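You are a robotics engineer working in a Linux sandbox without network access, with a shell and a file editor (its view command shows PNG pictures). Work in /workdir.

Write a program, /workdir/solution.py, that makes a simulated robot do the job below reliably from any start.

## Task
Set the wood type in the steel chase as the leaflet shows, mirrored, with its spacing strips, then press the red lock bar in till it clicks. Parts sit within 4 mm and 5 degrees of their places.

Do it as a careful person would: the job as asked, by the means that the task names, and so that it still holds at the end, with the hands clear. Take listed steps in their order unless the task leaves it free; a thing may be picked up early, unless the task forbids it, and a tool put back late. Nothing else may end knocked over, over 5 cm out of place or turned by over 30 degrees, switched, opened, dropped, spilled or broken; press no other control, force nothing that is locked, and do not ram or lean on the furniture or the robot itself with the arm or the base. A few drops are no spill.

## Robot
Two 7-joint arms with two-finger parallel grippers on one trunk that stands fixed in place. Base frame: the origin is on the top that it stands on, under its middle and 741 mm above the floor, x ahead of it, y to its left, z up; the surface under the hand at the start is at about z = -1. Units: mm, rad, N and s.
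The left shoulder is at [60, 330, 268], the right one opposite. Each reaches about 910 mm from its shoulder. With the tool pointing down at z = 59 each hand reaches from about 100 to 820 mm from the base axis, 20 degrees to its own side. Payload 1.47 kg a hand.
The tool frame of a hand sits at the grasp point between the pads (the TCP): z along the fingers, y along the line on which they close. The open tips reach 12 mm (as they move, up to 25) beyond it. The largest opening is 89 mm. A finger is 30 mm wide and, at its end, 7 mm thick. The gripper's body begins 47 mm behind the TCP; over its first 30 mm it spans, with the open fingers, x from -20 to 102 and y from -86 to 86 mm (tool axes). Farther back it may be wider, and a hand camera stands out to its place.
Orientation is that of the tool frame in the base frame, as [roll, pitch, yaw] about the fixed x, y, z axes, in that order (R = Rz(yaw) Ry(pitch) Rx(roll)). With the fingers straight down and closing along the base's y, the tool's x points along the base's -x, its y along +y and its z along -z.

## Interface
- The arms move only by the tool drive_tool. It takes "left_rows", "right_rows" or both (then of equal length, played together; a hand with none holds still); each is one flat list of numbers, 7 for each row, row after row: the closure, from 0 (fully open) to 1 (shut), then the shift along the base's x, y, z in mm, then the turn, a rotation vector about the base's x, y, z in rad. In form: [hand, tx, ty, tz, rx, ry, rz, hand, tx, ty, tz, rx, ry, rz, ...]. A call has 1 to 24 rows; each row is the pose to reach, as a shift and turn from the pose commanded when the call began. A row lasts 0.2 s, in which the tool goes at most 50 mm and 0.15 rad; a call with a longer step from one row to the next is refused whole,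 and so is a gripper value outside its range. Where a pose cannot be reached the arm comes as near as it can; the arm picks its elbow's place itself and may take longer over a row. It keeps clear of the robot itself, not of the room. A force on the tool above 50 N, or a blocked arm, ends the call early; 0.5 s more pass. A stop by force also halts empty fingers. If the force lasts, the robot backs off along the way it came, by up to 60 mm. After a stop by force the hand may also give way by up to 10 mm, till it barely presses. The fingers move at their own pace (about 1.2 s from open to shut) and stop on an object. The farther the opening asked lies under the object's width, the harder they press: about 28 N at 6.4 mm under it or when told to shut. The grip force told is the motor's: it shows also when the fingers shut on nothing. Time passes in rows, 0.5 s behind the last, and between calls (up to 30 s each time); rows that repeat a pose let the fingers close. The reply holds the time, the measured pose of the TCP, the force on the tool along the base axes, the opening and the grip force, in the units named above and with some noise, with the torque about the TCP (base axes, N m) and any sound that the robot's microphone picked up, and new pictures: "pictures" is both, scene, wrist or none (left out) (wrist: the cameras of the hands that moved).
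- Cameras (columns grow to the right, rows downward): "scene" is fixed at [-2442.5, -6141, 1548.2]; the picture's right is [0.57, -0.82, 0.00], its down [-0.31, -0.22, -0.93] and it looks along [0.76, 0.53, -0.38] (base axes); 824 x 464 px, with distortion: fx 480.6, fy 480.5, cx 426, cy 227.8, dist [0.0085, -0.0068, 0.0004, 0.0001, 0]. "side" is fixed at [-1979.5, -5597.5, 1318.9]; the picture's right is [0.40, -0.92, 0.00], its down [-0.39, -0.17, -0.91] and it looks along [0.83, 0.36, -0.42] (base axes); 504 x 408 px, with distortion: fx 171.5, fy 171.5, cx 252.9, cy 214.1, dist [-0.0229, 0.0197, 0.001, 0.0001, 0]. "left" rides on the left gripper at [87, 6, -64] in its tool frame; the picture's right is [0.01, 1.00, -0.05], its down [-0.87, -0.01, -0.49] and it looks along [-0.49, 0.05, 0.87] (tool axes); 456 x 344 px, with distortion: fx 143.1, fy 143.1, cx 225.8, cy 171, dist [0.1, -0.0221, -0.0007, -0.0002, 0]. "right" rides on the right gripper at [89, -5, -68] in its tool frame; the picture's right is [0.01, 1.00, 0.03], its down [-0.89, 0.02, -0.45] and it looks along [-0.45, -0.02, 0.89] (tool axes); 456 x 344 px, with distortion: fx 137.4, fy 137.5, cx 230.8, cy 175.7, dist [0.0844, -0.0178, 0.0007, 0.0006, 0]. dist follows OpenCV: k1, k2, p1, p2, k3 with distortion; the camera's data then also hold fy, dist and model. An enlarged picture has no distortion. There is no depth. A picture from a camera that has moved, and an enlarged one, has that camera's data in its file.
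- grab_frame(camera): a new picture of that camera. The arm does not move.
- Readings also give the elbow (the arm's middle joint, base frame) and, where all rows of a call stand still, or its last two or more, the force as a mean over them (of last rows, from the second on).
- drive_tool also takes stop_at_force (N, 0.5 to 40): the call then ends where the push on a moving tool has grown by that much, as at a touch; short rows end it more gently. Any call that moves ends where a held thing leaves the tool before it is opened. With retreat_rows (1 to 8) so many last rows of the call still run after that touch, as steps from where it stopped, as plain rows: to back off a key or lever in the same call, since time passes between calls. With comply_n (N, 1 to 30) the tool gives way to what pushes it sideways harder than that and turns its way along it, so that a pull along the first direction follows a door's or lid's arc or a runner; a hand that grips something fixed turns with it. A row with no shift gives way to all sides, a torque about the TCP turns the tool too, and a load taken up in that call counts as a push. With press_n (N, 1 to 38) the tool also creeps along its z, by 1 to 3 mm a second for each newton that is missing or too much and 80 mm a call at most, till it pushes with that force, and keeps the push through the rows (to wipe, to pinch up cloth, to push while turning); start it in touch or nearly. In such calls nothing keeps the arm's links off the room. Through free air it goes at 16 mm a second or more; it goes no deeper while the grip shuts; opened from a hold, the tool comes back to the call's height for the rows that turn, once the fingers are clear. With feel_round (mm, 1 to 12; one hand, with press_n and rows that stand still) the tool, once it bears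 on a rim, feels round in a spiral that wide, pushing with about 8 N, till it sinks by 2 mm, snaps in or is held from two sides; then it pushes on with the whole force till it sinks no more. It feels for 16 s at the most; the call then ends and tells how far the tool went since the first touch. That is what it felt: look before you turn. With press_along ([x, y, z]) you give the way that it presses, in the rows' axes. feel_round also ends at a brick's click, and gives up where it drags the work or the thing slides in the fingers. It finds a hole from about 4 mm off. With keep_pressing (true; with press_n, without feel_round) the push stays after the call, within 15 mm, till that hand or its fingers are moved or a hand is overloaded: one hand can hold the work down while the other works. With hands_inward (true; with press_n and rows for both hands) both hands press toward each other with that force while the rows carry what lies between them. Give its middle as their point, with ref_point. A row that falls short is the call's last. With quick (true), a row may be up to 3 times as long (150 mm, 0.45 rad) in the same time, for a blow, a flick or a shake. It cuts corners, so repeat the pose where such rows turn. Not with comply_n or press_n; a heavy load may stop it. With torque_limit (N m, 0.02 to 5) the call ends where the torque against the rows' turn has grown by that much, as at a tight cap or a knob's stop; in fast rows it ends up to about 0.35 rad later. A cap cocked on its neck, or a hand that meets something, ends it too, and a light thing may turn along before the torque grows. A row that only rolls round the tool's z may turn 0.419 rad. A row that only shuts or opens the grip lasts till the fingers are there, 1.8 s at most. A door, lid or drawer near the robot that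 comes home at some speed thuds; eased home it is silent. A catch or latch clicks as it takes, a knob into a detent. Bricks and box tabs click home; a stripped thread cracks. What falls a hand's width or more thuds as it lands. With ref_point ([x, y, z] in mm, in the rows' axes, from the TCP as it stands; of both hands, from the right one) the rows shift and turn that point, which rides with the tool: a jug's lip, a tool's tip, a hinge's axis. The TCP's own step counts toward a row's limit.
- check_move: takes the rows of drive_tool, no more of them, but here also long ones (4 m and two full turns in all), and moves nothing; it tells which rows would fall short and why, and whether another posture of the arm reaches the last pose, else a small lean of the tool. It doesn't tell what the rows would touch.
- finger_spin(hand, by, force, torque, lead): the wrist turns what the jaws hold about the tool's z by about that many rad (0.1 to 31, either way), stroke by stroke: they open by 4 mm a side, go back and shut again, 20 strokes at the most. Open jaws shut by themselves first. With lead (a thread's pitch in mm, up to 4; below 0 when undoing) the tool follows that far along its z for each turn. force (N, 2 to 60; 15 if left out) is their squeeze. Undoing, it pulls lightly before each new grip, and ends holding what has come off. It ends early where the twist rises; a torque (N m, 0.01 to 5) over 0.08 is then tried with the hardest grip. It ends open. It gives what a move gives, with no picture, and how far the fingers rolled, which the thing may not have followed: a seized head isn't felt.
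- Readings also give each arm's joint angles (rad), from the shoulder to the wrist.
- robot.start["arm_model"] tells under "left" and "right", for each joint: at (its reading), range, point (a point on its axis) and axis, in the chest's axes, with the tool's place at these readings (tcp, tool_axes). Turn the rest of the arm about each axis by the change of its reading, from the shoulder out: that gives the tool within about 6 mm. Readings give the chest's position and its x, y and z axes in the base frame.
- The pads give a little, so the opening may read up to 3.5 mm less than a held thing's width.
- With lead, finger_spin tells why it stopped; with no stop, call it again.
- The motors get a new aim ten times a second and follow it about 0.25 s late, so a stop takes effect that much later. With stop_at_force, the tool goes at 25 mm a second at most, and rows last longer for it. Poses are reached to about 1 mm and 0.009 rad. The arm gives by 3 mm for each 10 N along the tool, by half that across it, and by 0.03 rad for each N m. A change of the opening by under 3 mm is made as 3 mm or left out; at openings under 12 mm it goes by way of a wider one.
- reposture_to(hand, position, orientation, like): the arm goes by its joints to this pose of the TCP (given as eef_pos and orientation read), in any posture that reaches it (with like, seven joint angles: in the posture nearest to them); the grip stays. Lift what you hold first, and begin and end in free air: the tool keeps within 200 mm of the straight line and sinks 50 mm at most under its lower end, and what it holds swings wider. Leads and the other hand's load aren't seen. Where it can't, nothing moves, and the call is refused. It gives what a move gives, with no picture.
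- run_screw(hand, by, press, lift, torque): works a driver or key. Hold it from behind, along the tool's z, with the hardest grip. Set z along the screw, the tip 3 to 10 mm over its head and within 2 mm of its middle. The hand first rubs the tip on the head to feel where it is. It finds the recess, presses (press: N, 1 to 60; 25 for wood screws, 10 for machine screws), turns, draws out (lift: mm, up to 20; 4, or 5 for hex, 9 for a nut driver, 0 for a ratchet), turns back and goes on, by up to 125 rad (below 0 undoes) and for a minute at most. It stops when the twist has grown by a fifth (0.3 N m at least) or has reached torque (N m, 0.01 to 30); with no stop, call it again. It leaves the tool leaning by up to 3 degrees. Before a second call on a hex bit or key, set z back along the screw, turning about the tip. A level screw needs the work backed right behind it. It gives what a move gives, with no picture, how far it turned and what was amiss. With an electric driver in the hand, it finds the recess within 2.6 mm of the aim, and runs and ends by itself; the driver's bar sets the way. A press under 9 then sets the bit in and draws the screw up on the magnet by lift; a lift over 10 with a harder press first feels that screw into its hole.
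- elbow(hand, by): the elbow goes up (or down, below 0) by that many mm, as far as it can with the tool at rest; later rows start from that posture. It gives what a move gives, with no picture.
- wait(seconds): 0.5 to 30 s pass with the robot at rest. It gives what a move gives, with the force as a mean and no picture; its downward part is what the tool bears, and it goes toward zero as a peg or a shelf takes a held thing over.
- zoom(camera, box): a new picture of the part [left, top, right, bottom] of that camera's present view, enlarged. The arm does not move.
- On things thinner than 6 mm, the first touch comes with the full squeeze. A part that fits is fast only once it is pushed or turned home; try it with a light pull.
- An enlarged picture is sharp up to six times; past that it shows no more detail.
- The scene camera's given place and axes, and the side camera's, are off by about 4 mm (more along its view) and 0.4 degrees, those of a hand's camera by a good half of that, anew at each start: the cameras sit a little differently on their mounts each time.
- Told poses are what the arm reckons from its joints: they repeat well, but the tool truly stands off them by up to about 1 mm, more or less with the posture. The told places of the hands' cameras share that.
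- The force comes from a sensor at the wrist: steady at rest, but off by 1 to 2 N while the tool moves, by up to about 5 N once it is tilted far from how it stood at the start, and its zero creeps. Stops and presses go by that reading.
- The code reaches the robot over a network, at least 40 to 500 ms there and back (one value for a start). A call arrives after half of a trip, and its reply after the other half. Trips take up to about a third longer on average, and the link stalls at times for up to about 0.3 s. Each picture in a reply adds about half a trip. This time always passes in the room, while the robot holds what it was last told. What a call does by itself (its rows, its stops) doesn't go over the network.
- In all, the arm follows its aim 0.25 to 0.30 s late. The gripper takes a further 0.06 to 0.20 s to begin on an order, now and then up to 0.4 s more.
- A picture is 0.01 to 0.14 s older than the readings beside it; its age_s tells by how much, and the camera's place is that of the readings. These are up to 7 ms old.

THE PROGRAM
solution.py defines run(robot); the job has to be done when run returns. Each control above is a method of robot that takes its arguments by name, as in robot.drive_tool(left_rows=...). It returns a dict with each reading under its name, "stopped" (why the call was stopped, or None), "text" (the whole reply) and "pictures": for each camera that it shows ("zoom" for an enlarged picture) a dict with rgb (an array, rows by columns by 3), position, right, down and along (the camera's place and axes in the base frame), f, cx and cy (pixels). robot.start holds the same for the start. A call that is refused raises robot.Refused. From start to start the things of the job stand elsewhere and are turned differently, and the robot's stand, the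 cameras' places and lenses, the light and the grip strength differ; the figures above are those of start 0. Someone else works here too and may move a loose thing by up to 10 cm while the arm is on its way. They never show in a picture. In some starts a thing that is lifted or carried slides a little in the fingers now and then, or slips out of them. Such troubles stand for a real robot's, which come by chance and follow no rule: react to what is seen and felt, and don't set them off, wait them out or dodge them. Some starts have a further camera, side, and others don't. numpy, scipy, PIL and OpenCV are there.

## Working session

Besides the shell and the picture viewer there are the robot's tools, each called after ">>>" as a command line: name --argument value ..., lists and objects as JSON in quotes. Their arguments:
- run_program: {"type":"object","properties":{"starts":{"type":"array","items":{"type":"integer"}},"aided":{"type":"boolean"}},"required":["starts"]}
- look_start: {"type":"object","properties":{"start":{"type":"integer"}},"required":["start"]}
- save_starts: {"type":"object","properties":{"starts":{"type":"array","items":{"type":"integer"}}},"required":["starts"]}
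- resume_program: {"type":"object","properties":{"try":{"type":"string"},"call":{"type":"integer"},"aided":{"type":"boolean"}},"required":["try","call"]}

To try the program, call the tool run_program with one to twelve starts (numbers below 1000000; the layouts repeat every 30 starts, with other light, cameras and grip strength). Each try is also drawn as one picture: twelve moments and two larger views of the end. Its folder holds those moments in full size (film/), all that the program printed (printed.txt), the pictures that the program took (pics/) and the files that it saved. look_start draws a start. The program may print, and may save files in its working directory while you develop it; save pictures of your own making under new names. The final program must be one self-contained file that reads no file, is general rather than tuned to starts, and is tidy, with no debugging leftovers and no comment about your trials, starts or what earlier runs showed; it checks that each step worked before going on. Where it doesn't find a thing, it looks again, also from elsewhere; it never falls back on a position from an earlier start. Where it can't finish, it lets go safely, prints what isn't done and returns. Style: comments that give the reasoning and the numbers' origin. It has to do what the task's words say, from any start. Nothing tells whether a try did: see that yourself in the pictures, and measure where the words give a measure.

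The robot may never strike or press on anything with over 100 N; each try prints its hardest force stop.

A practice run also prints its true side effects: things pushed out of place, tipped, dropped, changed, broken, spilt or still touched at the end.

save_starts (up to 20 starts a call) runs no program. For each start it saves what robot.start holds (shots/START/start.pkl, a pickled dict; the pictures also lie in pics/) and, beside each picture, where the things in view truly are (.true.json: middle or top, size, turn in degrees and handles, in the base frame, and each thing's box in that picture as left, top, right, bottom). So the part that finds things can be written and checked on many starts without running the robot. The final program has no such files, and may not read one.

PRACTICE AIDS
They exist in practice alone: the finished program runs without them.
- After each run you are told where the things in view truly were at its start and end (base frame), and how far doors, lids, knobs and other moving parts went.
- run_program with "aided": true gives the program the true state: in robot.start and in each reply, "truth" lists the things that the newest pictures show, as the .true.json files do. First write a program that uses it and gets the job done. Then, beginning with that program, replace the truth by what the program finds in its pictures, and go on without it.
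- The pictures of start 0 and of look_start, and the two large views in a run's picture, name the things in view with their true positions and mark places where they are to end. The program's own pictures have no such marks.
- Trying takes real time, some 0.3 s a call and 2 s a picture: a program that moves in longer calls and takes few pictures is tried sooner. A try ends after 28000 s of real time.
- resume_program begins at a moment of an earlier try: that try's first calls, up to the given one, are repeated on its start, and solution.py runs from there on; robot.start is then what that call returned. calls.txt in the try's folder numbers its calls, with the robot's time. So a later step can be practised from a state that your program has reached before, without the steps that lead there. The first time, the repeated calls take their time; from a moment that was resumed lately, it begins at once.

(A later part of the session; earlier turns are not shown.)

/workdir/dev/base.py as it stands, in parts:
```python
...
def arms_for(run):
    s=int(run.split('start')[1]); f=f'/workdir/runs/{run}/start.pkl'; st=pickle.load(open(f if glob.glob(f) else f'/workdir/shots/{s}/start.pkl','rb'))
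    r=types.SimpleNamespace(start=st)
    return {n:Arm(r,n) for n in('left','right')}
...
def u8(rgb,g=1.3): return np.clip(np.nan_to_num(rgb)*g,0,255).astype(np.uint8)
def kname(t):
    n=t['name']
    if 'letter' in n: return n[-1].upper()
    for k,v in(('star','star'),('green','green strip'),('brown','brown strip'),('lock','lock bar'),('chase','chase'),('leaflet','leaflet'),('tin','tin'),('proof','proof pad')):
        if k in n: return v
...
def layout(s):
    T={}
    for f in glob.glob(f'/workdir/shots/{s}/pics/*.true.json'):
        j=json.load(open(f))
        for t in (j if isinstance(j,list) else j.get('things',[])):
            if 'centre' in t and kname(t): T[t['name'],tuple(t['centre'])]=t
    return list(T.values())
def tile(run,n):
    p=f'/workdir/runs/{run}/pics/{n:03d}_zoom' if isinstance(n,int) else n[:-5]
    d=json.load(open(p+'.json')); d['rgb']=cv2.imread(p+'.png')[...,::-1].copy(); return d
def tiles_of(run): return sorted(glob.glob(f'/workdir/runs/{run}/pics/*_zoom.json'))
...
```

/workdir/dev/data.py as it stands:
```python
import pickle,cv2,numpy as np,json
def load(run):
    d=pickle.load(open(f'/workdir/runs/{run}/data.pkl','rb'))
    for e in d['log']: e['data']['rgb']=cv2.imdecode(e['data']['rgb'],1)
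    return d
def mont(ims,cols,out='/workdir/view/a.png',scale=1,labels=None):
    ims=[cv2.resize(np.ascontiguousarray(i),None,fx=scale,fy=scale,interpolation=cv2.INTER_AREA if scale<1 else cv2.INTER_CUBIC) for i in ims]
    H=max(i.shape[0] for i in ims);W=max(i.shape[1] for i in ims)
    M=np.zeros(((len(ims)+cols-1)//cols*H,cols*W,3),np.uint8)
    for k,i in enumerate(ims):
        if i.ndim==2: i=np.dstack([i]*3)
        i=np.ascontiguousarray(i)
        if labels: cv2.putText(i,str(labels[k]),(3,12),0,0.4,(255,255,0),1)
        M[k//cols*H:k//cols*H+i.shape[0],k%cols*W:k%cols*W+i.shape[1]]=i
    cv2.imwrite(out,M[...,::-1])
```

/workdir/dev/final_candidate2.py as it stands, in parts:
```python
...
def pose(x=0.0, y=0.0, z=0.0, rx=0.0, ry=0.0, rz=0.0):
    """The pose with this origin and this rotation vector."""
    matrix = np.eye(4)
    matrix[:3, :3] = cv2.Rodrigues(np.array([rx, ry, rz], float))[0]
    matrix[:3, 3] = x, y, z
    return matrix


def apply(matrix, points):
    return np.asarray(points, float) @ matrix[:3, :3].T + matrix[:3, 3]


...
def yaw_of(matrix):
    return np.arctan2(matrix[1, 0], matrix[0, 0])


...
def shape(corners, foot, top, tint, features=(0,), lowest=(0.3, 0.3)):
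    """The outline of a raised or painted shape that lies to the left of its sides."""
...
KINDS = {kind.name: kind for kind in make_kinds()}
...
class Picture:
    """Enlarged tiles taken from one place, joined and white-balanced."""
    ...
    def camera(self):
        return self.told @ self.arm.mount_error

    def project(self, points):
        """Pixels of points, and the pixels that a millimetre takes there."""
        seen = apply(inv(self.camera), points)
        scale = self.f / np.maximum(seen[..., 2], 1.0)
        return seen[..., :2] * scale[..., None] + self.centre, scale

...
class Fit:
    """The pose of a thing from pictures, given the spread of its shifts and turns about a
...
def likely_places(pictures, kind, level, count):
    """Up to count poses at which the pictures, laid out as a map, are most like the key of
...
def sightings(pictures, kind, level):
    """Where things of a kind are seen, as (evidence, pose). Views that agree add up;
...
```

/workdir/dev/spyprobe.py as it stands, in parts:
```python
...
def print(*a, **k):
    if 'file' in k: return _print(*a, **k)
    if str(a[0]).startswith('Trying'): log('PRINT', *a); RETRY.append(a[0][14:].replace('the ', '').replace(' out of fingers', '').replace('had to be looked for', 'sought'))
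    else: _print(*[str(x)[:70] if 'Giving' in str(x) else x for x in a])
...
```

```bash
cd /workdir; sed -n 331,600p src/60_job.py
```

```text
        way = self.way_in(slot)
        above = raised(way[0], HOVER - way[0][2, 3])
        self.travel(arm, self.chase.where @ above @ inv(arm.hold))
        if slot in self.slots:
            self.sight(arm, self.chase)
        self.sight_held(arm)
        if not self.can_set(arm, slot):
            raise Trouble(f"the {slot.name} slid in the fingers")
        above, *tools = (self.chase.where @ at @ inv(arm.hold) for at in (above, *way))
        arm.drive(*tools, step=DESCENT, stop_at_force=14)
        if arm.tool[2, 3] > tools[-1][2, 3] + 5:
            eased = pose(*GIVE / 2 * arm.force) @ arm.aim  # or it would lift its neighbour by friction
            arm.drive(eased, raised(eased, above[2, 3] - eased[2, 3]), step=8)
            slot.catches += 1
            if slot in self.slots and slot.catches % 2 == 0:
                self.review()
            raise Trouble(f"the {slot.name} caught on something")
        slot.pushes = 0
        # Between the lock bar's handle and the type, a finger has just 3 mm to spare.
        self.let_go(arm, arm.gap + (4.5 if slot.name == "lock bar" else RELEASE))

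    def misfit(self, slot):
        """How a part lies off its seat: its shift along the chase's axes, its turn and its lean."""
        seen = inv(self.chase.where) @ slot.part.where
        folds = 2 * np.pi / slot.part.kind.period
        return *(seen - slot.seat)[:3, 3], wrap((yaw_of(seen) - yaw_of(slot.seat)) * folds) / folds, lean_of(seen)

    def remedy(self, slot):
        """What a measured part still needs; None if it is within the 2 mm of play and 3 degrees
        of its seat. What is left after pushing it to the stop is mostly the cameras' error, so the
        limits widen with each push. If a real gap is left, the last part of the row, or the lock
        bar, catches on the way in, and the forme is gone over again."""
        x, y, z, turn, lean = self.misfit(slot)
        if slot in self.strays:  # well within the 5 cm and 30 degrees that other things may be off
            return self.pick if np.hypot(x, y) > 30 or abs(turn) > 0.35 or lean > 0.2 else None
        if not (-4 < x < 28 and -28 < y < 4) or abs(z) > 3.5 or abs(turn) > 0.2 or lean > 0.04:
            return self.pick
        if slot.name == "lock bar":
            return self.pick if max(x, -y) > 4 else None
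        lag = max(*slot.free * [x, -y], 42 * abs(turn))
        if lag < 2.2 + 0.4 * slot.pushes:
            return None
        return self.push_home if slot.pushes < 5 else self.pick

    def poke(self, tips, length=0.0):
        """Bring shut fingers above a pose of their tips in the chase's frame, and look at the
        chase. Where room is short the hand leans, but never toward that pose's y, which is
        the way it will push for some length. Returns the arm, and its tool's pose in the chase's frame."""
        tools = [tips @ pose(0, 0, 7 * np.sin(back), back, side) @ pose(-PAD_HALF * np.sign(side), 0, tip_reach(0))
                 @ pose(rz=turn) @ DOWN for back in (0, 0.4) for side in (0, -0.45, 0.45) for turn in (0, np.pi)]
        options = []
        for arm in self.arms:
            rooms = np.min([self.room_at(arm, self.chase.where @ pose(*tips[:3, 1] * far) @ tools, 0,
                                         [self.chase, *self.parts]) for far in (0, length)], 0)
            options += [(lean_of(tool @ DOWN) + 0.03 * angle_between(arm.aim, self.chase.where @ tool)
                         + 0.2 * (arm is not self.busy) - min(2 * room, 1), arm, tool)
                        for tool, room in zip(tools, rooms)]
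        arm, tool = cheapest(options)
        arm.set_gap(0)
        self.travel(arm, self.chase.where @ raised(tool, HOVER))
        self.sight(arm, self.chase)
        return arm, tool

    def push_home(self, slot):
        """Push a part that lies on the bed to the left or to the top, whichever is farther."""
        slot.pushes += 1
        x, y, *_ = self.misfit(slot)
        axis = np.argmax(np.where(slot.free, [x, -y], -np.inf))
        way = np.array([(-1, 0, 0), (0, 1, 0)][axis])
        lies = inv(self.chase.where) @ slot.part.where
        back, home = (min(apply(where, slot.part.corners()) @ way) for where in (lies, slot.seat))
        tips = pose(*lies[:2, 3], RIM + 2.5 if slot.name in TYPE else BED + 6, rz=(np.pi / 2, 0)[axis])
        tips[axis, 3] = (back - 11) * way[axis]  # a finger is 7 thick, and comes down 4 clear
        length = home - back + 4
        arm, tool = self.poke(tips, length)

        def along(length, height=0):
            return self.chase.where @ pose(*way * length + [0, 0, height]) @ tool

        if not arm.drive(along(0, HOVER - 8), along(0), step=DESCENT, stop_at_force=6)["stopped"]:
            if not arm.drive(along(length - 2), step=DESCENT, stop_at_force=6)["stopped"]:
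                arm.drive(along(length + 4), step=FEELING, stop_at_force=6)
            length = min(length, (inv(self.chase.where) @ arm.tool - tool)[:3, 3] @ way)
            arm.drive(along(length - 4), step=5)
            slot.part.where = self.chase.where @ pose(*way * max(length - 4, 0)) @ lies
        arm.drive(raised(arm.aim, HOVER + 10))

    def advance(self, slot):
        """Do the next thing that a slot needs. True once its part is seen on its seat."""
        arm, part = self.holder(), slot.part
        if arm and self.can_set(arm, slot):
            self.set_in(arm, slot)
        elif arm:
            self.set_aside(arm)
        elif part.where is None:
            self.search(part, self.busy.aim)
        elif apart(part.where, self.chase.where @ slot.seat) > 40:
            self.pick(slot)
        else:
            if apart(self.busy.aim, part.where) > 45 or lean_of(self.busy.aim @ DOWN) > 0.6:
                arm = self.viewer(part.where)
                self.hover_near(arm, part.where, 110, np.clip(arm.polar(arm.aim)[3], -2.1, 2.1))
            if slot in self.slots:
                self.sight(self.busy, self.chase)
            self.sight(self.busy, part)
            remedy = self.remedy(slot)
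            if remedy:
                remedy(slot)
            else:
                slot.offset, part.trust = inv(self.chase.where @ slot.seat) @ part.where, 0
        return slot.offset is not None

    def fill(self, slot):
        """A slot takes three steps if all goes well, and a dozen more for each bad fall."""
        if slot.part is None:  # of two like parts, the nearer one
            taken = [other.part for other in self.slots]
            slot.part = min((part for part in self.parts if part.name == slot.name and part not in taken),
                            key=lambda part: np.inf if part.where is None else apart(part.where, self.chase.where))
        self.insist(partial(self.advance, slot), 60, f"the {slot.name} could not be set")

    def review(self):
        """Measure all that is set once more, and put right what has shifted. The last part
        comes first, since pushing it takes the others along."""
        self.empty_hands()
        pictures = self.look_round(self.chase.where)
        fit = self.measure(pictures, self.chase, [self.chase.where], reaches=(2.5, 1.5, 1))
        if fit.score < 0.6:
            self.search_again(self.chase)
        self.put(self.chase, fit.where)
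        filled, shifted = self.filled(), []
        for i, slot in enumerate(filled):
            part, later = slot.part, [solid for other in filled[i + 1:] for solid in other.part.solids()]
            if slot.name not in TYPE and any(box_distance(part.where[:3, 3], solid) < 20 for solid in later):
                continue  # type holds this strip in place, and its shadows would pass for the strip's edges
            fit = self.measure(pictures, part, [part.where])
            if fit.score < 0.7:  # it can only have gone to the right, or down
                shifts = {(x * slot.free[0], -y * slot.free[1]) for x in (0, 7, 14) for y in (0, 7, 14)}
                fit = self.measure(pictures, part, [self.chase.where @ pose(*shift) @ slot.seat for shift in shifts])
            if fit.seen > 0.5 and (slot.name in TYPE or fit.score > 0.8):  # strips show little beside the type
                part.where, slot.offset = fit.where, inv(self.chase.where @ slot.seat) @ fit.where
                if fit.score < 0.6 or self.remedy(slot):
                    slot.offset, slot.pushes = None, 0
                    shifted.append(slot)
        for slot in reversed(shifted):
            self.fill(slot)

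    def lock(self):
        """Press on the lock bar's handle with shut fingers. True once the click was heard."""
        slot = self.slots[-1]
        arm, tool = self.poke(slot.seat @ pose(*slot.offset[:2, 3]) @ pose(0, -4, 21))
        tool = self.chase.where @ tool
        if not arm.drive(raised(tool, HOVER - 8), raised(tool, 6), step=DESCENT, stop_at_force=6)["stopped"]:
            arm.drive(raised(tool, -3), step=FEELING, stop_at_force=3)
            if arm.tool[2, 3] > tool[2, 3] - 2:
                arm.drive(*[arm.aim] * 15, press_n=38, press_along=[0, 0, -1])  # a catch takes up to about 35 N
                if not arm.clicked:  # a little more, but short of the robot's own stop at 50 N
                    arm.drive(raised(arm.aim, -GIVE * (45 - arm.force[2])), step=FEELING)
        with suppress(Blocked):
            arm.drive(*way_up(tool), step=8)
        return any(arm.clicked for arm in self.arms)

    # The whole.

    def insist(self, step, tries, failure):
        """Repeat a step till it doesn't return False or run into trouble."""
        for _ in range(tries):
            try:
                if step() is not False:
                    return
            except (Trouble, self.robot.Refused) as trouble:
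                print(f"Trying again: {trouble}.")
        raise GiveUp(failure)

    def make_ready(self):
        """Take both hands up and out of the way, find everything, and check the cameras."""
        for arm in self.arms:
            arm.drive(raised(arm.aim, max(ALOFT - arm.aim[2, 3], 0)), step=45)
        for arm in sorted(self.arms, key=lambda arm: -arm.side * arm.aim[1, 3]):
            self.park(arm)
        self.survey()
        if any(thing.where is None for thing in self.things):
            self.survey(300, -np.pi / 2)
        if self.chase.where is None:
            raise Trouble("the chase was not seen")
        for arm in self.arms[::-1]:
            if not arm.calibrated:
                self.calibrate(arm)
        for thing in self.lying():
            thing.where[2, 3] = self.busy.table
        self.homes = {thing: thing.where for thing in self.lying() if thing.name in SPARES}

    def tidy_up(self):
        """A falling part can shoot a spare letter across the table. Each that stood within about
        a strip's length of a fall is looked at, and put back if need be."""
        for spare, home in self.homes.items():
            if any(apart(fall, home) < 200 for arm in self.arms for fall in arm.falls):
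                slot = Slot(spare.name, 0, 0, free=(True, True))
                slot.part, slot.seat = spare, inv(self.chase.where) @ home
                self.strays.append(slot)
                self.search(spare, home if spare.where is None else spare.where)
                self.fill(slot)

    def work(self):
        self.insist(self.make_ready, 5, "the chase could not be found and measured")
        for slot in self.slots[:-1]:
            self.fill(slot)
        self.insist(self.review, 3, "the forme could not be checked")
        self.fill(self.slots[-1])
        self.insist(self.lock, 6, "the lock bar did not click")
        self.tidy_up()

    def stand_down(self):
        """Lay down what is held, if need be right where it is, and take the hands clear."""
        arm, setbacks = self.holder(), (Trouble, GiveUp, self.robot.Refused)
        if arm and self.chase.where is not None:
            with suppress(*setbacks):
                self.set_aside(arm)
        if arm and arm.held:
            with suppress(*setbacks):
                height = apply(arm.tool @ arm.hold, arm.held.corners())[:, 2].min() - arm.table
                arm.drive(raised(arm.aim, -height), step=DESCENT, stop_at_force=4)
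                self.let_go(arm, arm.gap + RELEASE)
        if self.busy:
            with suppress(*setbacks):
                self.park(self.busy)


def run(robot):
    job = Job(robot)
    try:
        job.work()
        print("The forme is set, and the lock bar has clicked.")
    except Exception as reason:  # whatever it is, the hands have to let go and the rest has to be told
        undone = [f"set the {slot.name}" for slot in job.slots if slot.offset is None]
        undone += ["lock the forme"] * (not any(arm.clicked for arm in job.arms))
        undone += [f"put the spare {slot.name} back" for slot in job.strays if slot.offset is None]
        print(f"Giving up: {reason}. Still to do: {', '.join(undone)}.")
    finally:
        job.stand_down()
```

```bash
cd /workdir; sed -n 255,312p src/30_vision.py; cat dev/base.py; cat dev/spy.py; cat dev/build.sh; cat dev/sub.py
```

```text
        changes[:, :3, :3] = Rotation.from_rotvec(RANDOM.normal(size=(len(poses), 3)) * turn).as_matrix()
        changes[:, :3, 3] = RANDOM.normal(size=(len(poses), 3)) * shift
        return poses @ changes

    def best(poses, depth, count, spacing):
        rates = np.concatenate([rate(some, depth) for some in np.array_split(poses, len(poses) // 1000 + 1)])
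        chosen = []
        for _ in range(count):
            chosen.append(poses[rates.argmax()])
            rates[norm((poses - chosen[-1])[:, :3, 3], axis=1) <= spacing] -= 1
        return np.array(chosen)

    def climb(poses, scatters):
        for scatter in scatters:
            sizes = np.tile(np.linspace(0, scatter, 30), len(poses))[:, None]
            varied = shaken(poses.repeat(30, 0), sizes, sizes / levers)
            poses = varied[rate(varied, 1 + scatter / 2).reshape(-1, 30).argmax(1) + 30 * np.arange(len(poses))]
        return poses

    count = 20000
    poses = shaken(np.tile(place, (count, 1, 1)), (55, 55, 0), (0, 0, 9))
    poses = poses @ RANDOM.choice([way for way in WAYS_UP if kind.name in TYPE or abs(way[2, 0]) < 0.5], count)
    poses = shaken(poses, 0, np.linspace(-15, 15, count).clip(0)[:, None] / levers)
    poses[:, 2, 3] += sunk(poses)
    poses = best(climb(best(poses, 6, 60, 5), (8, 8, 6, 5, 4, 3)), 2, 4, 12)
    poses = np.array([found @ way for found in poses for way in WAYS_UP] + [seed @ kind.middle for seed in seeds])
    return list(best(climb(poses, (5, 5, 4, 4, 3, 3, 2, 2, 1)), 1.5, 20, 0.7) @ inv(kind.middle))


def contrast(pictures, outline, poses):
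    """For each pose, how much more tinted the pictures are 15 mm inside an outline than outside."""
    total = 0
    for picture in pictures:
        image = picture.tinted(outline["tint"][0])
        inside, outside = (picture.sample(picture.project([apply(where, outline["point"] + way * outline["faces"][:, 0])
                                                           for where in poses])[0], image) for way in (-15, 15))
        total += np.nansum(inside - outside, 1)
    return total


def sightings(pictures, kind, level):
    """Where things of a kind are seen, as (evidence, pose). Views that agree add up;
    a look-alike that isn't on the table seems to be elsewhere in each."""
    if kind.name == "leaflet":  # too large for one view; its key is one edge, and fits anywhere along it
        places = sum(likely_places(pictures, kind, level, 50), [pose()])
        poses = [place @ pose(x) for place in places for x in range(-40, 41, 10)]
        contrasts, candidates = contrast(pictures, kind.outline[::2], poses), []
        for _ in range(3):
            best = poses[contrasts.argmax()]
            contrasts[[apart(best, other) < 70 for other in poses]] = -np.inf
            candidates += [(picture, [best]) for picture in pictures]
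    else:
        candidates = [(picture, ways) for picture in pictures for ways in likely_places([picture], kind, level, 4)]
    reaches = 2 * kind.grain, kind.grain, 2, 1.5
    fits = [max((Fit([picture], kind.outline, way, (5, 5, 2, 0, 0, 0.1), reaches, glare=False) for way in ways),
                key=lambda fit: fit.worth) for picture, ways in candidates]
    return [(fit.worth + sum(other.worth for other in fits if apart(fit.where, other.where) < 18), fit.where)
            for fit in fits if fit.worth > 0]
import sys,glob,types
sys.path.insert(0,'/workdir/dev')
from data import *
for f in sorted(glob.glob('/workdir/src/*.py')): exec(compile(open(f).read(),f,'exec'))
np.set_printoptions(suppress=True,precision=2,linewidth=200)
def arms_for(run):
    s=int(run.split('start')[1]); f=f'/workdir/runs/{run}/start.pkl'; st=pickle.load(open(f if glob.glob(f) else f'/workdir/shots/{s}/start.pkl','rb'))
    r=types.SimpleNamespace(start=st)
    return {n:Arm(r,n) for n in('left','right')}
def tpose(t): return pose(t['centre'][0],t['centre'][1],t['foot_top_z'][0],rz=np.radians(t['yaw']))
def draw(pic,outline,where,scale=1,im=None,blockers=(),reach=1.5):
    if im is None: im=cv2.resize(np.clip(np.nan_to_num(pic.rgb)*1.3,0,255).astype(np.uint8),None,fx=scale,fy=scale,interpolation=cv2.INTER_CUBIC)
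    e=Edges(pic,pic.visible(outline,where,blockers),where,reach,True)
    for p in pic.project(apply(where,silhouette(outline,apply(inv(where),pic.camera[:3,3]))['point']))[0]:
        if np.abs(p).max()<5000: cv2.circle(im,tuple(np.round((p+.5)*scale-.5).astype(int).tolist()),1,(255,0,255),-1)
    for p,h in zip(e.marks,e.hits(where)): cv2.circle(im,tuple(np.round((p+.5)*scale-.5).astype(int).tolist()),1,(0,255,0) if h else (255,255,0),-1)
    return im
def survey_pics(run):
    d=load(run);A=arms_for(run)
    L=[e for e in d['log'] if e['tag']=='survey']
    return [Picture([a['data'],b['data']],A[a['arm']]) for a,b in zip(L[::2],L[1::2])],d['truth'],A
def u8(rgb,g=1.3): return np.clip(np.nan_to_num(rgb)*g,0,255).astype(np.uint8)
def kname(t):
    n=t['name']
    if 'letter' in n: return n[-1].upper()
    for k,v in(('star','star'),('green','green strip'),('brown','brown strip'),('lock','lock bar'),('chase','chase'),('leaflet','leaflet'),('tin','tin'),('proof','proof pad')):
        if k in n: return v
def kpose(t): return tpose(t)@pose(rz=np.pi/2*(kname(t)=='green strip'))
def layout(s):
    T={}
    for f in glob.glob(f'/workdir/shots/{s}/pics/*.true.json'):
        j=json.load(open(f))
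        for t in (j if isinstance(j,list) else j.get('things',[])):
            if 'centre' in t and kname(t): T[t['name'],tuple(t['centre'])]=t
    return list(T.values())
def tile(run,n):
    p=f'/workdir/runs/{run}/pics/{n:03d}_zoom' if isinstance(n,int) else n[:-5]
    d=json.load(open(p+'.json')); d['rgb']=cv2.imread(p+'.png')[...,::-1].copy(); return d
def tiles_of(run): return sorted(glob.glob(f'/workdir/runs/{run}/pics/*_zoom.json'))
def run_survey(run):
    A=arms_for(run); F=tiles_of(run)[:28]
    return [Picture([tile(run,a),tile(run,b)],A['left' if i<7 else 'right']) for i,(a,b) in enumerate(zip(F[::2],F[1::2]))],A
def call_tile(run,n):
    """the zoom picture of spy call number n"""
    L=[l for l in open(f'/workdir/runs/{run}/log.txt') if l[0]=='[']
    other={int(l[1:].split()[0]) for l in L if ' . ' in l[:22] or 'REFUSED' in l}
    k=sum(1 for i in range(1,n) if i not in other)
    return tile(run,sorted(tiles_of(run),key=lambda f:int(f.split('/')[-1].split('_')[0]))[k])
import re
def nums(s): return [float(x) for x in re.findall(r'-?\d+\.?\d*',s)]
def logged_pic(run,n):
    A=arms_for(run);last={};arm=None
    for l in open(f'/workdir/runs/{run}/log.txt'):
        if l[0]!='[' or int(l[1:].split()[0])>=n: break
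        b=l[11:].split()
        if b[0]=='CAL': v=nums(l[11:]); A[b[1]].mount_error=pose(*v[1:4],*np.array(v[4:7])/1000)
        if b[0]=='.': arm=A['left' if b[2]=='l' else 'right']; arm.gap=float(b[b.index('gap')+1])
        if b[0]=='sight': v=nums(l[l.index('[',11):]); last[l[11:l.index('[',11)].strip()[8:]]=pose(*v[:3],*np.array(v[3:6])/1000)
    return Picture([call_tile(run,n)],arm),last
def job_at(run,n):
    """the job's state and pictures at the look_round that ended with call n"""
    d=pickle.load(open(f'/workdir/runs/{run}/round{n}.pkl','rb')); s=int(run.split('start')[1])
    f=f'/workdir/runs/{run}/start.pkl'
    st=pickle.load(open(f if glob.glob(f) else f'/workdir/shots/{s}/start.pkl','rb'))
    J=Job(types.SimpleNamespace(start=st)); a=J.arms[d['arm']=='right']; J.busy=a
    for b in J.arms:
        b.table=d['table']; b.tool=b.aim=b.rest; b.joints=b.solve(b.tool)[0][0]
    a.mount_error=d['error']; a.gap=d['gap']
    for t,w in zip(J.things,d['wheres']): t.where=w
    for x,(i,o) in zip(J.slots,d['slots']): x.part=None if i is None else J.things[i]; x.offset=o
    L=[l for l in open(f'/workdir/runs/{run}/log.txt') if l[0]=='[']
    other={int(l[1:].split()[0]) for l in L if ' . ' in l[:22] or 'REFUSED' in l}
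    Z=[i for i in range(1,n+1) if i not in other][-2*d['count']:]
    pics=[Picture([call_tile(run,i),call_tile(run,j)],a) for i,j in zip(Z[::2],Z[1::2])]
    return J,pics,d
def showfit(J,pic,thing,f,scale=1): return draw(pic,J.outline_of(thing,f.where),f.where,scale,blockers=J.blockers(thing))
def why(J,arm,joints,in_hand,but=()):
    centres, radii = arm.balls(joints, in_hand); other=J.arms[arm is J.arms[0]]
    oc,orr=other.balls(other.joints[None], hand_balls(other.gap)[:7]); out=[]
    d=norm(centres[:,:,None]-oc[:,None],axis=-1)-radii[:,None]-orr; out.append((d.min()/30,'other',np.unravel_index(d.argmin(),d.shape)))
    d=norm(centres[:,10:,None]-centres[:,None,:5],axis=-1)-radii[10:,None]-radii[:5]; out.append((d.min()/15,'self',np.unravel_index(d.argmin(),d.shape)))
    ob=[(s,15,f'foot{i}') for i,s in enumerate(J.feet())]+[(drum(pose(*other.shoulder[:2]),62,360),45,'column')]+[(s,30 if t.kind.size[2]>40 else 8,t.name) for t in J.lying(*but) for s in t.solids()]
    for s,c,n in ob:
        d=box_distance(centres[:,5:],s)-radii[5:]; i=np.unravel_index(d.argmin(),d.shape); out.append((d.min()/c,n,(i[0],i[1]+5)))
    return [(round(float(a),2),b,tuple(map(int,c))) for a,b,c in sorted(out,key=lambda o:o[0])[:3]]
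def empty_job(chase,s=21):
    J=Job(types.SimpleNamespace(start=pickle.load(open(f'/workdir/shots/{s}/start.pkl','rb')))); J.chase.where=chase; J.busy=J.arms[0]
    for b in J.arms:
        b.table=chase[2,3]; b.tool=b.aim=b.rest; b.joints=b.solve(b.tool)[0][0]
    return J


# ---------------- development wrapper: logs every call and fit, never feeds truth to the job
import pickle, time, traceback, sys
np.set_printoptions(suppress=True, precision=2, linewidth=220)
LOGF = open('log.txt', 'w'); TRUTH = {}; STATE = dict(n=0, t=0, job=None, depth=0); KEEP = []
def log(*a):
    print(f"[{STATE['n']:3d} {STATE['t']:5.0f}]" + ' ' * STATE['depth'], *a, file=LOGF, flush=True)
def kname(t):
    n = t['name']
    if 'letter' in n: return n[-1].upper()
    for k, v in (('star', 'star'), ('green', 'green strip'), ('brown', 'brown strip'), ('lock', 'lock bar'), ('chase', 'chase'), ('leaflet', 'leaflet'), ('tin', 'tin'), ('proof', 'proof pad')):
        if k in n: return v
def six(m): return f"{m[:3, 3]} {np.round(rotvec(m) * 1000)}"
class Spy:
    def __init__(s, r): s.r = r; s.start = r.start; s.Refused = r.Refused
    def __getattr__(s, n):
        def f(**k):
            STATE['n'] += 1
            try: rep = getattr(s.r, n)(**k)
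            except s.r.Refused as e:
                log('  REFUSED', n, np.array(k.get('position', [])), e); raise
            STATE['t'] = rep.get('t', STATE['t'])
            if rep.get('truth') and n == 'zoom': TRUTH['now'] = rep['truth']
            if n != 'zoom':
                h = k.get('hand') or ('left' if 'left_rows' in k else 'right' if 'right_rows' in k else STATE['job'].busy.name)
                extra = ' '.join(f'{a}: {b}' for a, b in rep.items() if not a.startswith(('left', 'right', 'chest', 'head')) and a not in ('t', 'text', 'pictures', 'truth', 'stops so far') and b)
                if 'stopped' in extra: extra = rep['stopped'].split(';')[0] + ' '.join(f' {a}: {b}' for a, b in rep.items() if 'sound' in a or 'heard' in a)
                for junk in ('stopped: ', ' (left hand)', ' (right hand)', ' on the tool changed by as much as was asked'): extra = extra.replace(junk, '')
                log('  .', n[:5], h[0], len(k.get(h + '_rows', [])) // 7, np.array(rep[h + '_eef_pos']), 'F', np.array(rep[h + '_ft_force']), 'gap', rep[h + '_finger_gap'], extra or '')
            return rep
        return f
def wrap_method(cls, name, after=None):
    old = getattr(cls, name)
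    def new(self, *a, **k):
        if not after: log(name, *[getattr(x, 'name', '') for x in a]); STATE['depth'] += 1
        t0 = time.process_time()
        try: r = old(self, *a, **k)
        except (Trouble, GiveUp) as e:
            log('TROUBLE', name, e); raise
        finally:
            if not after: STATE['depth'] -= 1
        if after: after(self, r, *a)
        return r
    setattr(cls, name, new)
FITS = []
_fit = Fit.__init__
HELD = [0]
_look = Arm.look_at
def _look_new(self, p): HELD[0] = 0; return _look(self, p)
Arm.look_at = _look_new
def _fit_new(self, *a, **k): _fit(self, *a, **k); FITS.append(self); HELD[0] += 1; del FITS[:-60]
Fit.__init__ = _fit_new
def vs_truth(name, where):
    L = [t for t in TRUTH.get('now', []) if kname(t) == name]
    if not L: return ''
    c = apply(where, [0, 0, KINDS[name].size[2] / 2]); t = min(L, key=lambda t: norm(c - t['centre'])); f = 2 * np.pi / KINDS[name].period
    return f"err {c - t['centre']} {np.degrees(wrap((yaw_of(where) - np.radians(t['yaw']) - np.pi / 2 * (name == 'green strip')) * f) / f):.1f}deg tilt {t['tilt']}"
def fit_text(where):
    f = min(FITS, key=lambda f: np.abs(f.where - where)[:3, 3].max()); return f"score {f.score:.2f} weak {f.weakest:.2f} seen {f.seen:.2f}"
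def after_sight(self, r, arm, thing, *a):
    slot = next((s for s in self.slots if s.part is thing), None)
    log('sight', arm.name[0], thing.name, six(thing.where), fit_text(thing.where), vs_truth(thing.name, thing.where),
        'MISFIT ' + str(np.array(self.misfit(slot)) * [1, 1, 1, 57.3, 57.3]) if slot and apart(thing.where, self.chase.where) < 110 else '')
def after_held(self, r, arm):
    log('held', arm.held.name, 'tips', apply(inv(arm.hold), [0, 0, tip_reach(arm.gap)]), 'axis', inv(arm.hold)[:2, 2] * 1000, f'yaw {inv(arm.hold)[1, 0] * 1000:.0f}', fit_text(max(FITS[-HELD[0]:], key=lambda f: f.evidence).where), vs_truth(arm.held.name, arm.tool @ arm.hold))
def after_inspect(self, r, thing, place):
    f = max([g for g in LASTM if thing.where is None or norm(((g.where - thing.where) @ thing.kind.middle)[:3, 3]) < 6] or LASTM, key=lambda g: g.evidence)
    log('inspected', thing.name, r, six(thing.where) if thing.where is not None else 'NONE', f'lean {lean_of(f.where):.2f} score {f.score:.2f} ev {f.evidence} seen {f.seen:.2f}', vs_truth(thing.name, f.where))
LASTM = []
wrap_method(Bench, 'measure', lambda s, r, *a: LASTM.append(r))
wrap_method(Bench, 'inspect', after_inspect)
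wrap_method(Job, 'review', lambda s, r: log('REVIEWED', *[f'{x.name[0]}{s.misfit(x)[0]:+.1f}{s.misfit(x)[1]:+.1f}' for x in s.filled()]))
wrap_method(Bench, 'sight', after_sight); wrap_method(Bench, 'sight_held', after_held)
wrap_method(Bench, 'calibrate', lambda s, r, arm: log('CAL', arm.name, 'table', round(arm.table, 2), six(arm.mount_error)))
wrap_method(Bench, 'recognise', lambda s, r, *a: log('recognised; missing', [t.name for t in s.things if t.where is None]))
wrap_method(Job, 'choose_grip', lambda s, r, *a: r[0] and log('grip', r[0].name, 'tilt', round(lean_of(r[1].tool @ DOWN), 2), 'width', r[1].width, 'gap', r[1].gap, np.array(r[1].tips)))
_round = Bench.look_round
def _round_new(self, place):
    pics = _round(self, place); LASTM.clear()
    pickle.dump(dict(place=place, n=STATE['n'], arm=self.busy.name, count=len(pics), table=self.busy.table, error=self.busy.mount_error, gap=self.busy.gap, truth=TRUTH.get('now'),
                     wheres=[t.where if t is not self.busy.held else None for t in self.things], slots=[(self.things.index(x.part) if x.part else None, x.offset) for x in self.slots]), open(f"round{STATE['n']}.pkl", 'wb'))
    return pics
Bench.look_round = _round_new
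for n in ('search', 'survey', 'park', 'inspect'): wrap_method(Bench, n)
for n in ('pick', 'ease_out', 'set_in', 'set_aside', 'push_home', 'lock', 'review', 'stand_down'): wrap_method(Job, n)
_init = Job.__init__
def _init_new(self, robot): pickle.dump({k: ({c: p for c, p in v.items() if c in ('left', 'right')} if k == 'pictures' else v) for k, v in robot.start.items()}, open('start.pkl', 'wb')); STATE['job'] = self; _init(self, robot)
Job.__init__ = _init_new
_run = run
_print = print
def print(*a, **k):
    if 'file' in k: return _print(*a, **k)
    if str(a[0]).startswith('Trying'): log('PRINT', *a); RETRY.append(a[0][14:].replace('the ', '').replace(' out of fingers', '').replace('had to be looked for', 'sought'))
    else: _print(*[str(x)[:70] if 'Giving' in str(x) else x for x in a])
RETRY = []
def run(robot):
    t0 = time.time()
    try: _run(Spy(robot))
    except Exception: log(traceback.format_exc()); print('CRASH', traceback.format_exc()[-300:])
    log('real', round(time.time() - t0), 'cpu', round(time.process_time()))
    print('R:', *[f'{k}x{len(list(g))}'.replace('x1', '') for k, g in itertools.groupby(RETRY)][:14])
    print('set', sum(s.offset is not None for s in STATE['job'].slots), 'real', round(time.time() - t0), 'cpu', round(time.process_time()))
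#!/bin/bash
# build.sh [extra files...] : concatenates src/*.py and extras into solution.py
cd /workdir && cat src/*.py "$@" > solution.py && python -m py_compile solution.py && rm -rf __pycache__ && wc -l solution.py
def sub(p,a,b):
    p='/workdir/'+p; s=open(p).read(); assert s.count(a)==1,(p,a,s.count(a)); open(p,'w').write(s.replace(a,b))
def between(p,a,z,b):
    p='/workdir/'+p; s=open(p).read(); assert s.count(a)==1,(p,a,s.count(a)); i=s.index(a); j=s.index(z,i) if z else len(s); open(p,'w').write(s[:i]+b+s[j:])
```

```bash
cd /workdir; ls runs | tail -12; ls shots | head -80 | tr '\n' ' '; cat dev/chk.py; ls dev
```

```text
048_start4181
048_start4212
048_start4243
049_start62
050_start100
050_start4086
050_start4117
050_start4149
050_start74
050_start75
050_start79
050_start98
0 1 10 100 104 105 109 11 112 12 13 135 14 142 15 16 17 18 19 2 20 21 22 23 24 25 26 27 28 29 3 34 5 6 61 62 63 64 65 68 7 70 74 75 79 8 82 9 98 from base import *
names=['green strip','brown strip','brown strip','C','U','R','R','Y','W','E','E','K','star','lock bar']
slots=list(leaflet_steps())
for line in sys.stdin:
    v=nums(line)
    if not v: continue
    c=pose(v[1],v[2],rz=np.radians(v[3])); P=np.reshape(v[4:],(-1,2)); assert len(P)==14,v[0]
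    out=[]
    for n,p in zip(names,P):
        q=apply(inv(c),[*p,0])[:2]; out.append(min((q-s.seat[:2,3] for s in slots if s.name==n),key=norm))
    out=np.array(out); i=norm(out,axis=1).argmax()
    print(int(v[0]),'worst',names[i],out[i].round(1),norm(out[i]).round(1),'| against mid-play',norm(out-[1,-1],axis=1).max().round(1))
bardrop.py
base.py
build.sh
cases.py
chk.py
collect.py
collect2.py
data.py
drops.py
e1.py
e2.py
e3.py
ease.py
edge.py
final_candidate.py
final_candidate2.py
hard0.pkl
hard1.pkl
held_data.py
held_eval.py
held_replay.py
k0.py
kin.py
lg
lib0.py
m1.py
m2.py
maps.pkl
mis.py
mkprobe.py
mont.py
par
plot.py
probe.py
show.py
spy.py
spydrops.py
spyease.py
spyedge.py
spyprobe.py
stats.py
stitch.py
stray.py
sub.py
t10.py
t11.py
t12.py
t13.py
t14.py
t15.py
t16.py
t17.py
t18.py
t19.py
t20.py
t21.py
t22.py
t23.py
t24.py
t25.py
t26.py
t27.py
t28.py
t29.py
t3.py
t30.py
t31.py
t32.py
t32b.py
t33.py
t34.py
t35.py
t36.py
t37.py
t38.py
t39.py
t4.py
t40.py
t41.py
t42.py
t43.py
t44.py
t5.py
t50.py
t51.py
t52.py
t53.py
t54.py
t55.py
t56.py
t57.py
t6.py
t7.py
t8.py
t9.py
touch.py
trace.py
trace2.py
```

```bash
cd /workdir/dev; W=170 ../dev/lg 050_start75 2>/dev/null | head -5; cd /workdir; W=150 dev/lg 050_start75 | grep -v ' \. ' | head -24; cd dev; cat > /tmp/a.py <<'EOF'
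from base import *
run='050_start75'
A=arms_for(run); F=sorted(tiles_of(run),key=lambda f:int(f.split('/')[-1].split('_')[0]))
pics=[]
for i in range(28):
    a,b=tile(run,F[2*i]),tile(run,F[2*i+1])
    arm='left' if (i%14)<7 else 'right'
    pics.append(Picture([a,b],A[arm]))
for t in layout(75): print(kname(t), np.round(t['centre']), round(t['yaw']))
w=pose(-65,141,0,rz=np.radians(-10))
k=KINDS['brown strip']
ims=[]
for i,p in enumerate(pics):
    px,sc=p.project(apply(w,[(0,0,6),(-79,0,6),(79,0,6)]))
    H,W=p.rgb.shape[:2]
    ins=((px>0)&(px<[W,H])).all(1)
    print(i,p.camera[:3,3].round(),ins,px[0].round(),sc[0].round(2))
    if ins.any():
        f=Fit([p],k.outline,w,(5,5,2,0,0,.1),(14,7,2,1.5),glare=False)
        print('   fit',f.score,f.seen,f.weakest,f.worth,f.where[:3,3])
        c=np.clip(px[0],[150,150],[W-150,H-150]).astype(int)
        ims.append(u8(p.rgb)[c[1]-150:c[1]+150,c[0]-150:c[0]+150])
cv2.imwrite('/workdir/view/s75b.png',cv2.resize(np.hstack(ims),None,fx=1.5,fy=1.5)[...,::-1])
EOF
PYTHONPATH=.:$PYTHONPATH python /tmp/a.py
```

```text
[1 1] . drive l 2 [512. 91.4 344.7] F [0. 0. -0.3] gap 88.8 
[2 2] . drive r 3 [664.9 -330.1 344.4] F [0.2 -0.4 -0.5] gap 88.8 
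[2 2] park right
[5 12] park left
[8 20] survey
[2 2] park right
[5 12] park left
[8 20] survey
[29 33] park left
[54 57] recognised; missing ['brown strip']
[54 57] survey 
[54 57] park right
[80 113] park left
[106 141] recognised; missing ['brown strip']
[122 179] CAL right table -2.96 [0.02 0.15 6.79] [3. 1. 5.]
[123 182] park right
[138 208] TROUBLE calibrate the views of the chase don't agree
[138 208] PRINT Trying again: the views of the chase don't agree.
[140 211] park right
[141 212] park left
[145 220] survey
[166 235] park left
[191 261] recognised; missing ['brown strip']
[191 261] survey 
[191 261] park right
[217 292] park left
[243 318] recognised; missing ['brown strip']
[243 318] park right
[266 366] CAL left table -3.16 [-0.22 0.44 -0.1 ] [-0. 1. 1.]
chase [ 337. -155.    5.] -47
green strip [ 668. -380.    3.] -148
C [ 505. -110.    9.] -17
K [ 593. -390.    9.] 125
lock bar [ 496. -516.    8.] -107
leaflet [509. 125. 130.] -47
T [ 598. -289.    9.] -42
proof pad [ 834. -262.    3.] -63
A [ 406. -302.    9.] -44
tin [326. 365.  27.] -23
0 [-150.  667.  412.] [False False False] [-369. -188.] 1.49
1 [ 37. 725. 412.] [False False False] [-347.  -23.] 1.28
2 [229. 687. 412.] [False False False] [-242.  121.] 1.07
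3 [380. 563. 411.] [False False False] [-115.  219.] 0.92
4 [453. 380. 411.] [ True False  True] [  6. 274.] 0.83
   fit 0.813953488372093 0.524390243902439 0.6 0.2804878048780488 [-64.32 141.22  -1.58]
5 [428. 186. 411.] [ True  True  True] [110. 292.] 0.8
   fit 0.9512195121951219 1.0 0.9 0.8780487804878048 [-68.52 140.76  -5.72]
6 [313.  28. 412.] [ True  True  True] [192. 272.] 0.82
   fit 0.9634146341463414 1.0 0.9 0.9085365853658536 [-66.91 142.49  -4.98]
7 [-144. -658.  411.] [False False False] [1697. -521.] 1.71
8 [  38. -714.  411.] [False False False] [1337.  -41.] 1.08
9 [ 224. -675.  411.] [False False False] [1075.  189.] 0.79
10 [ 370. -554.  412.] [False False  True] [869. 313.] 0.65
   fit 0.59375 0.3902439024390244 0.3333333333333333 0.0 [-66.58 141.4    0.16]
11 [ 441. -377.  411.] [False False False] [707. 365.] 0.59
12 [ 417. -189.  411.] [False False  True] [568. 371.] 0.61
   fit 0.95 0.23170731707317074 0.95 0.20274390243902438 [-64.05 144.98   0.06]
13 [306. -35. 411.] [ True  True  True] [441. 323.] 0.69
   fit 1.0 0.8658536585365854 1.0 0.8658536585365854 [-64.62 143.42  -1.7 ]
14 [ 48. 638. 411.] [ True  True  True] [756. 259.] 0.78
   fit 0.6097560975609756 1.0 0.0 0.004878048780487809 [-62.11 142.37  -2.85]
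15 [197. 606. 411.] [ True  True False] [849. 192.] 0.86
   fit 0.32608695652173914 0.5609756097560976 0.0 0.0 [-60.   143.01  -1.13]
16 [312. 506. 412.] [False False False] [933.  91.] 0.99
17 [366. 364. 412.] [False False False] [980. -42.] 1.17
18 [344. 213. 412.] [False False False] [ 951. -172.] 1.35
19 [252.  90. 411.] [False False False] [ 836. -239.] 1.46
20 [115.  28. 412.] [False False False] [ 666. -179.] 1.39
21 [  42. -646.  410.] [False False False] [-99. 344.] 0.75
22 [ 195. -617.  411.] [False False False] [-364.  200.] 0.99
23 [ 317. -517.  410.] [False False False] [-769. -137.] 1.54
24 [ 375. -371.  411.] [False False False] [-1271.  -859.] 2.63
25 [ 355. -215.  411.] [False False False] [-1381. -1927.] 4.19
26 [264. -87. 411.] [False False False] [ -261. -1655.] 3.64
27 [123. -20. 411.] [False False False] [ 470. -649.] 2.09
```

```bash
cd /workdir/dev; cat >> /tmp/a.py <<'EOF'
print('sightings')
for e,wh in sorted(sightings(pics[:14],k,0.),key=lambda s:-s[0]): print(round(e,2),wh[:3,3].round(),round(np.degrees(yaw_of(wh))))
for i in (5,6,13):
    print(i,[x[0][:2,3].round() for x in likely_places([pics[i]],k,0.,12)])
EOF
PYTHONPATH=.:$PYTHONPATH python /tmp/a.py | sed -n '/sightings/,$p'
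```

```text
sightings
2.55 [152. 143.   0.] -42
2.04 [147. 138.  -6.] 138
1.72 [148. 140.  -5.] 139
1.63 [149. 145.  -1.] 138
0.17 [369. 463.  -3.] 135
0.15 [ 557. 1047.    1.] -131
5 [array([ 597., -342.]), array([107., -83.]), array([ 64., -69.]), array([ 420., -350.]), array([149., 142.]), array([187., 113.]), array([ 416., -247.]), array([  87., -113.]), array([  9., -29.]), array([ 484., -158.]), array([ 423., -295.]), array([223.,  94.])]
6 [array([  80., -118.]), array([ 29., -23.]), array([ 354., -325.]), array([ 66., -66.]), array([105., -72.]), array([ 444., -263.]), array([-13., -54.]), array([180., 118.]), array([149., 142.]), array([ 191., -317.]), array([ 125., -134.]), array([ 460., -318.])]
13 [array([199., 480.]), array([153., 145.]), array([ 35., -23.]), array([218., 450.]), array([248., 469.]), array([238., 373.]), array([101., -76.]), array([  93., -104.]), array([257., 571.]), array([223.,  98.]), array([ 67., -70.]), array([ 117., -151.])]
```

View /workdir/view/s75b.png

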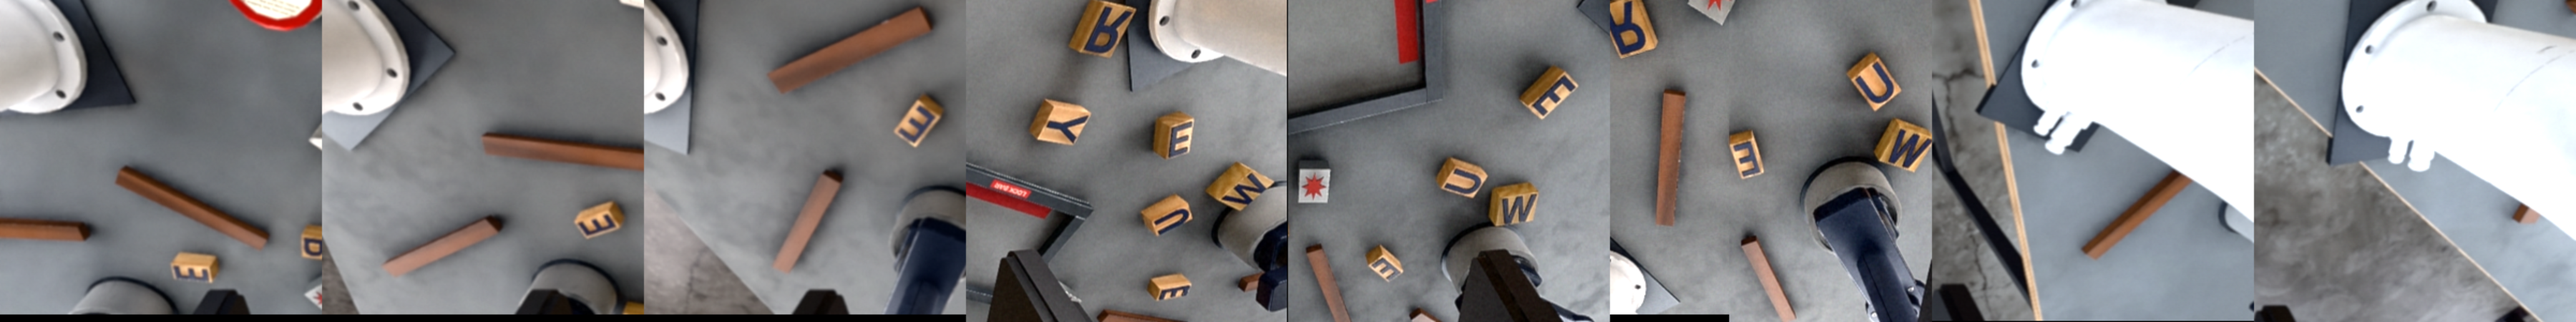

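```bash
cd /workdir/dev; cat par; nproc; df -h /workdir | tail -1; for r in ../runs/*; do n=$(ls $r/pics 2>/dev/null | grep -c zoom.json); [ $n -ge 28 ] && ( [ -f $r/start.pkl ] || [ -d ../shots/${r##*start} ] ) && echo -n "${r##*/} "; done
```

```text
#!/bin/bash
# par script arg: runs two halves in parallel
export OMP_NUM_THREADS=1 OPENBLAS_NUM_THREADS=1 OPENCV_FOR_THREADS_NUM=1
python $1 $2 0/2 ${@:3} > /tmp/p0.txt 2>&1 &
python $1 $2 1/2 ${@:3} > /tmp/p1.txt 2>&1
wait; cat /tmp/p0.txt /tmp/p1.txt | sort -k2,3 | head -${H:-60}
2
/dev/vda        252G  9.9G   72G  13% /
008_start18 008_start9 009_start1 009_start12 009_start15 009_start20 009_start22 009_start7 012_start3 013_start3 014_start3 014_start7 015_start12 015_start2 015_start3 015_start7 018_start0 018_start1 018_start2 018_start3 018_start5 018_start6 018_start7 018_start8 019_start0 019_start1 019_start14 019_start20 019_start21 019_start22 019_start5 019_start7 020_start10 020_start11 020_start12 020_start13 020_start15 020_start16 020_start17 020_start9 021_start12 021_start15 021_start16 021_start17 021_start18 021_start19 021_start23 021_start34 022_start0 022_start15 022_start22 022_start24 023_start0 023_start15 023_start25 023_start26 025_start15 025_start22 025_start24 025_start25 025_start26 025_start27 025_start28 025_start29 027_start22 027_start26 027_start31 027_start33 027_start35 027_start37 027_start39 027_start41 029_start35 029_start37 029_start39 030_start30 030_start32 030_start36 030_start38 030_start40 030_start41 030_start42 030_start52 031_start43 031_start44 031_start45 031_start46 031_start47 031_start48 031_start49 031_start52 033_start104 033_start109 033_start50 033_start51 033_start53 033_start62 033_start63 033_start64 036_start110 036_start111 036_start172 036_start3590 037_start110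 037_start172 037_start21 037_start22 037_start3590 037_start62 037_start63 037_start64 040_start172 041_start62 042_start62 043_start62 044_start62 045_start22 046_start110 046_start172 046_start21 046_start22 046_start61 046_start63 046_start64 046_start65 046_start68 046_start70 049_start62 050_start100 050_start4086 050_start4117 050_start4149 050_start74 050_start75 050_start79 050_start98 
```

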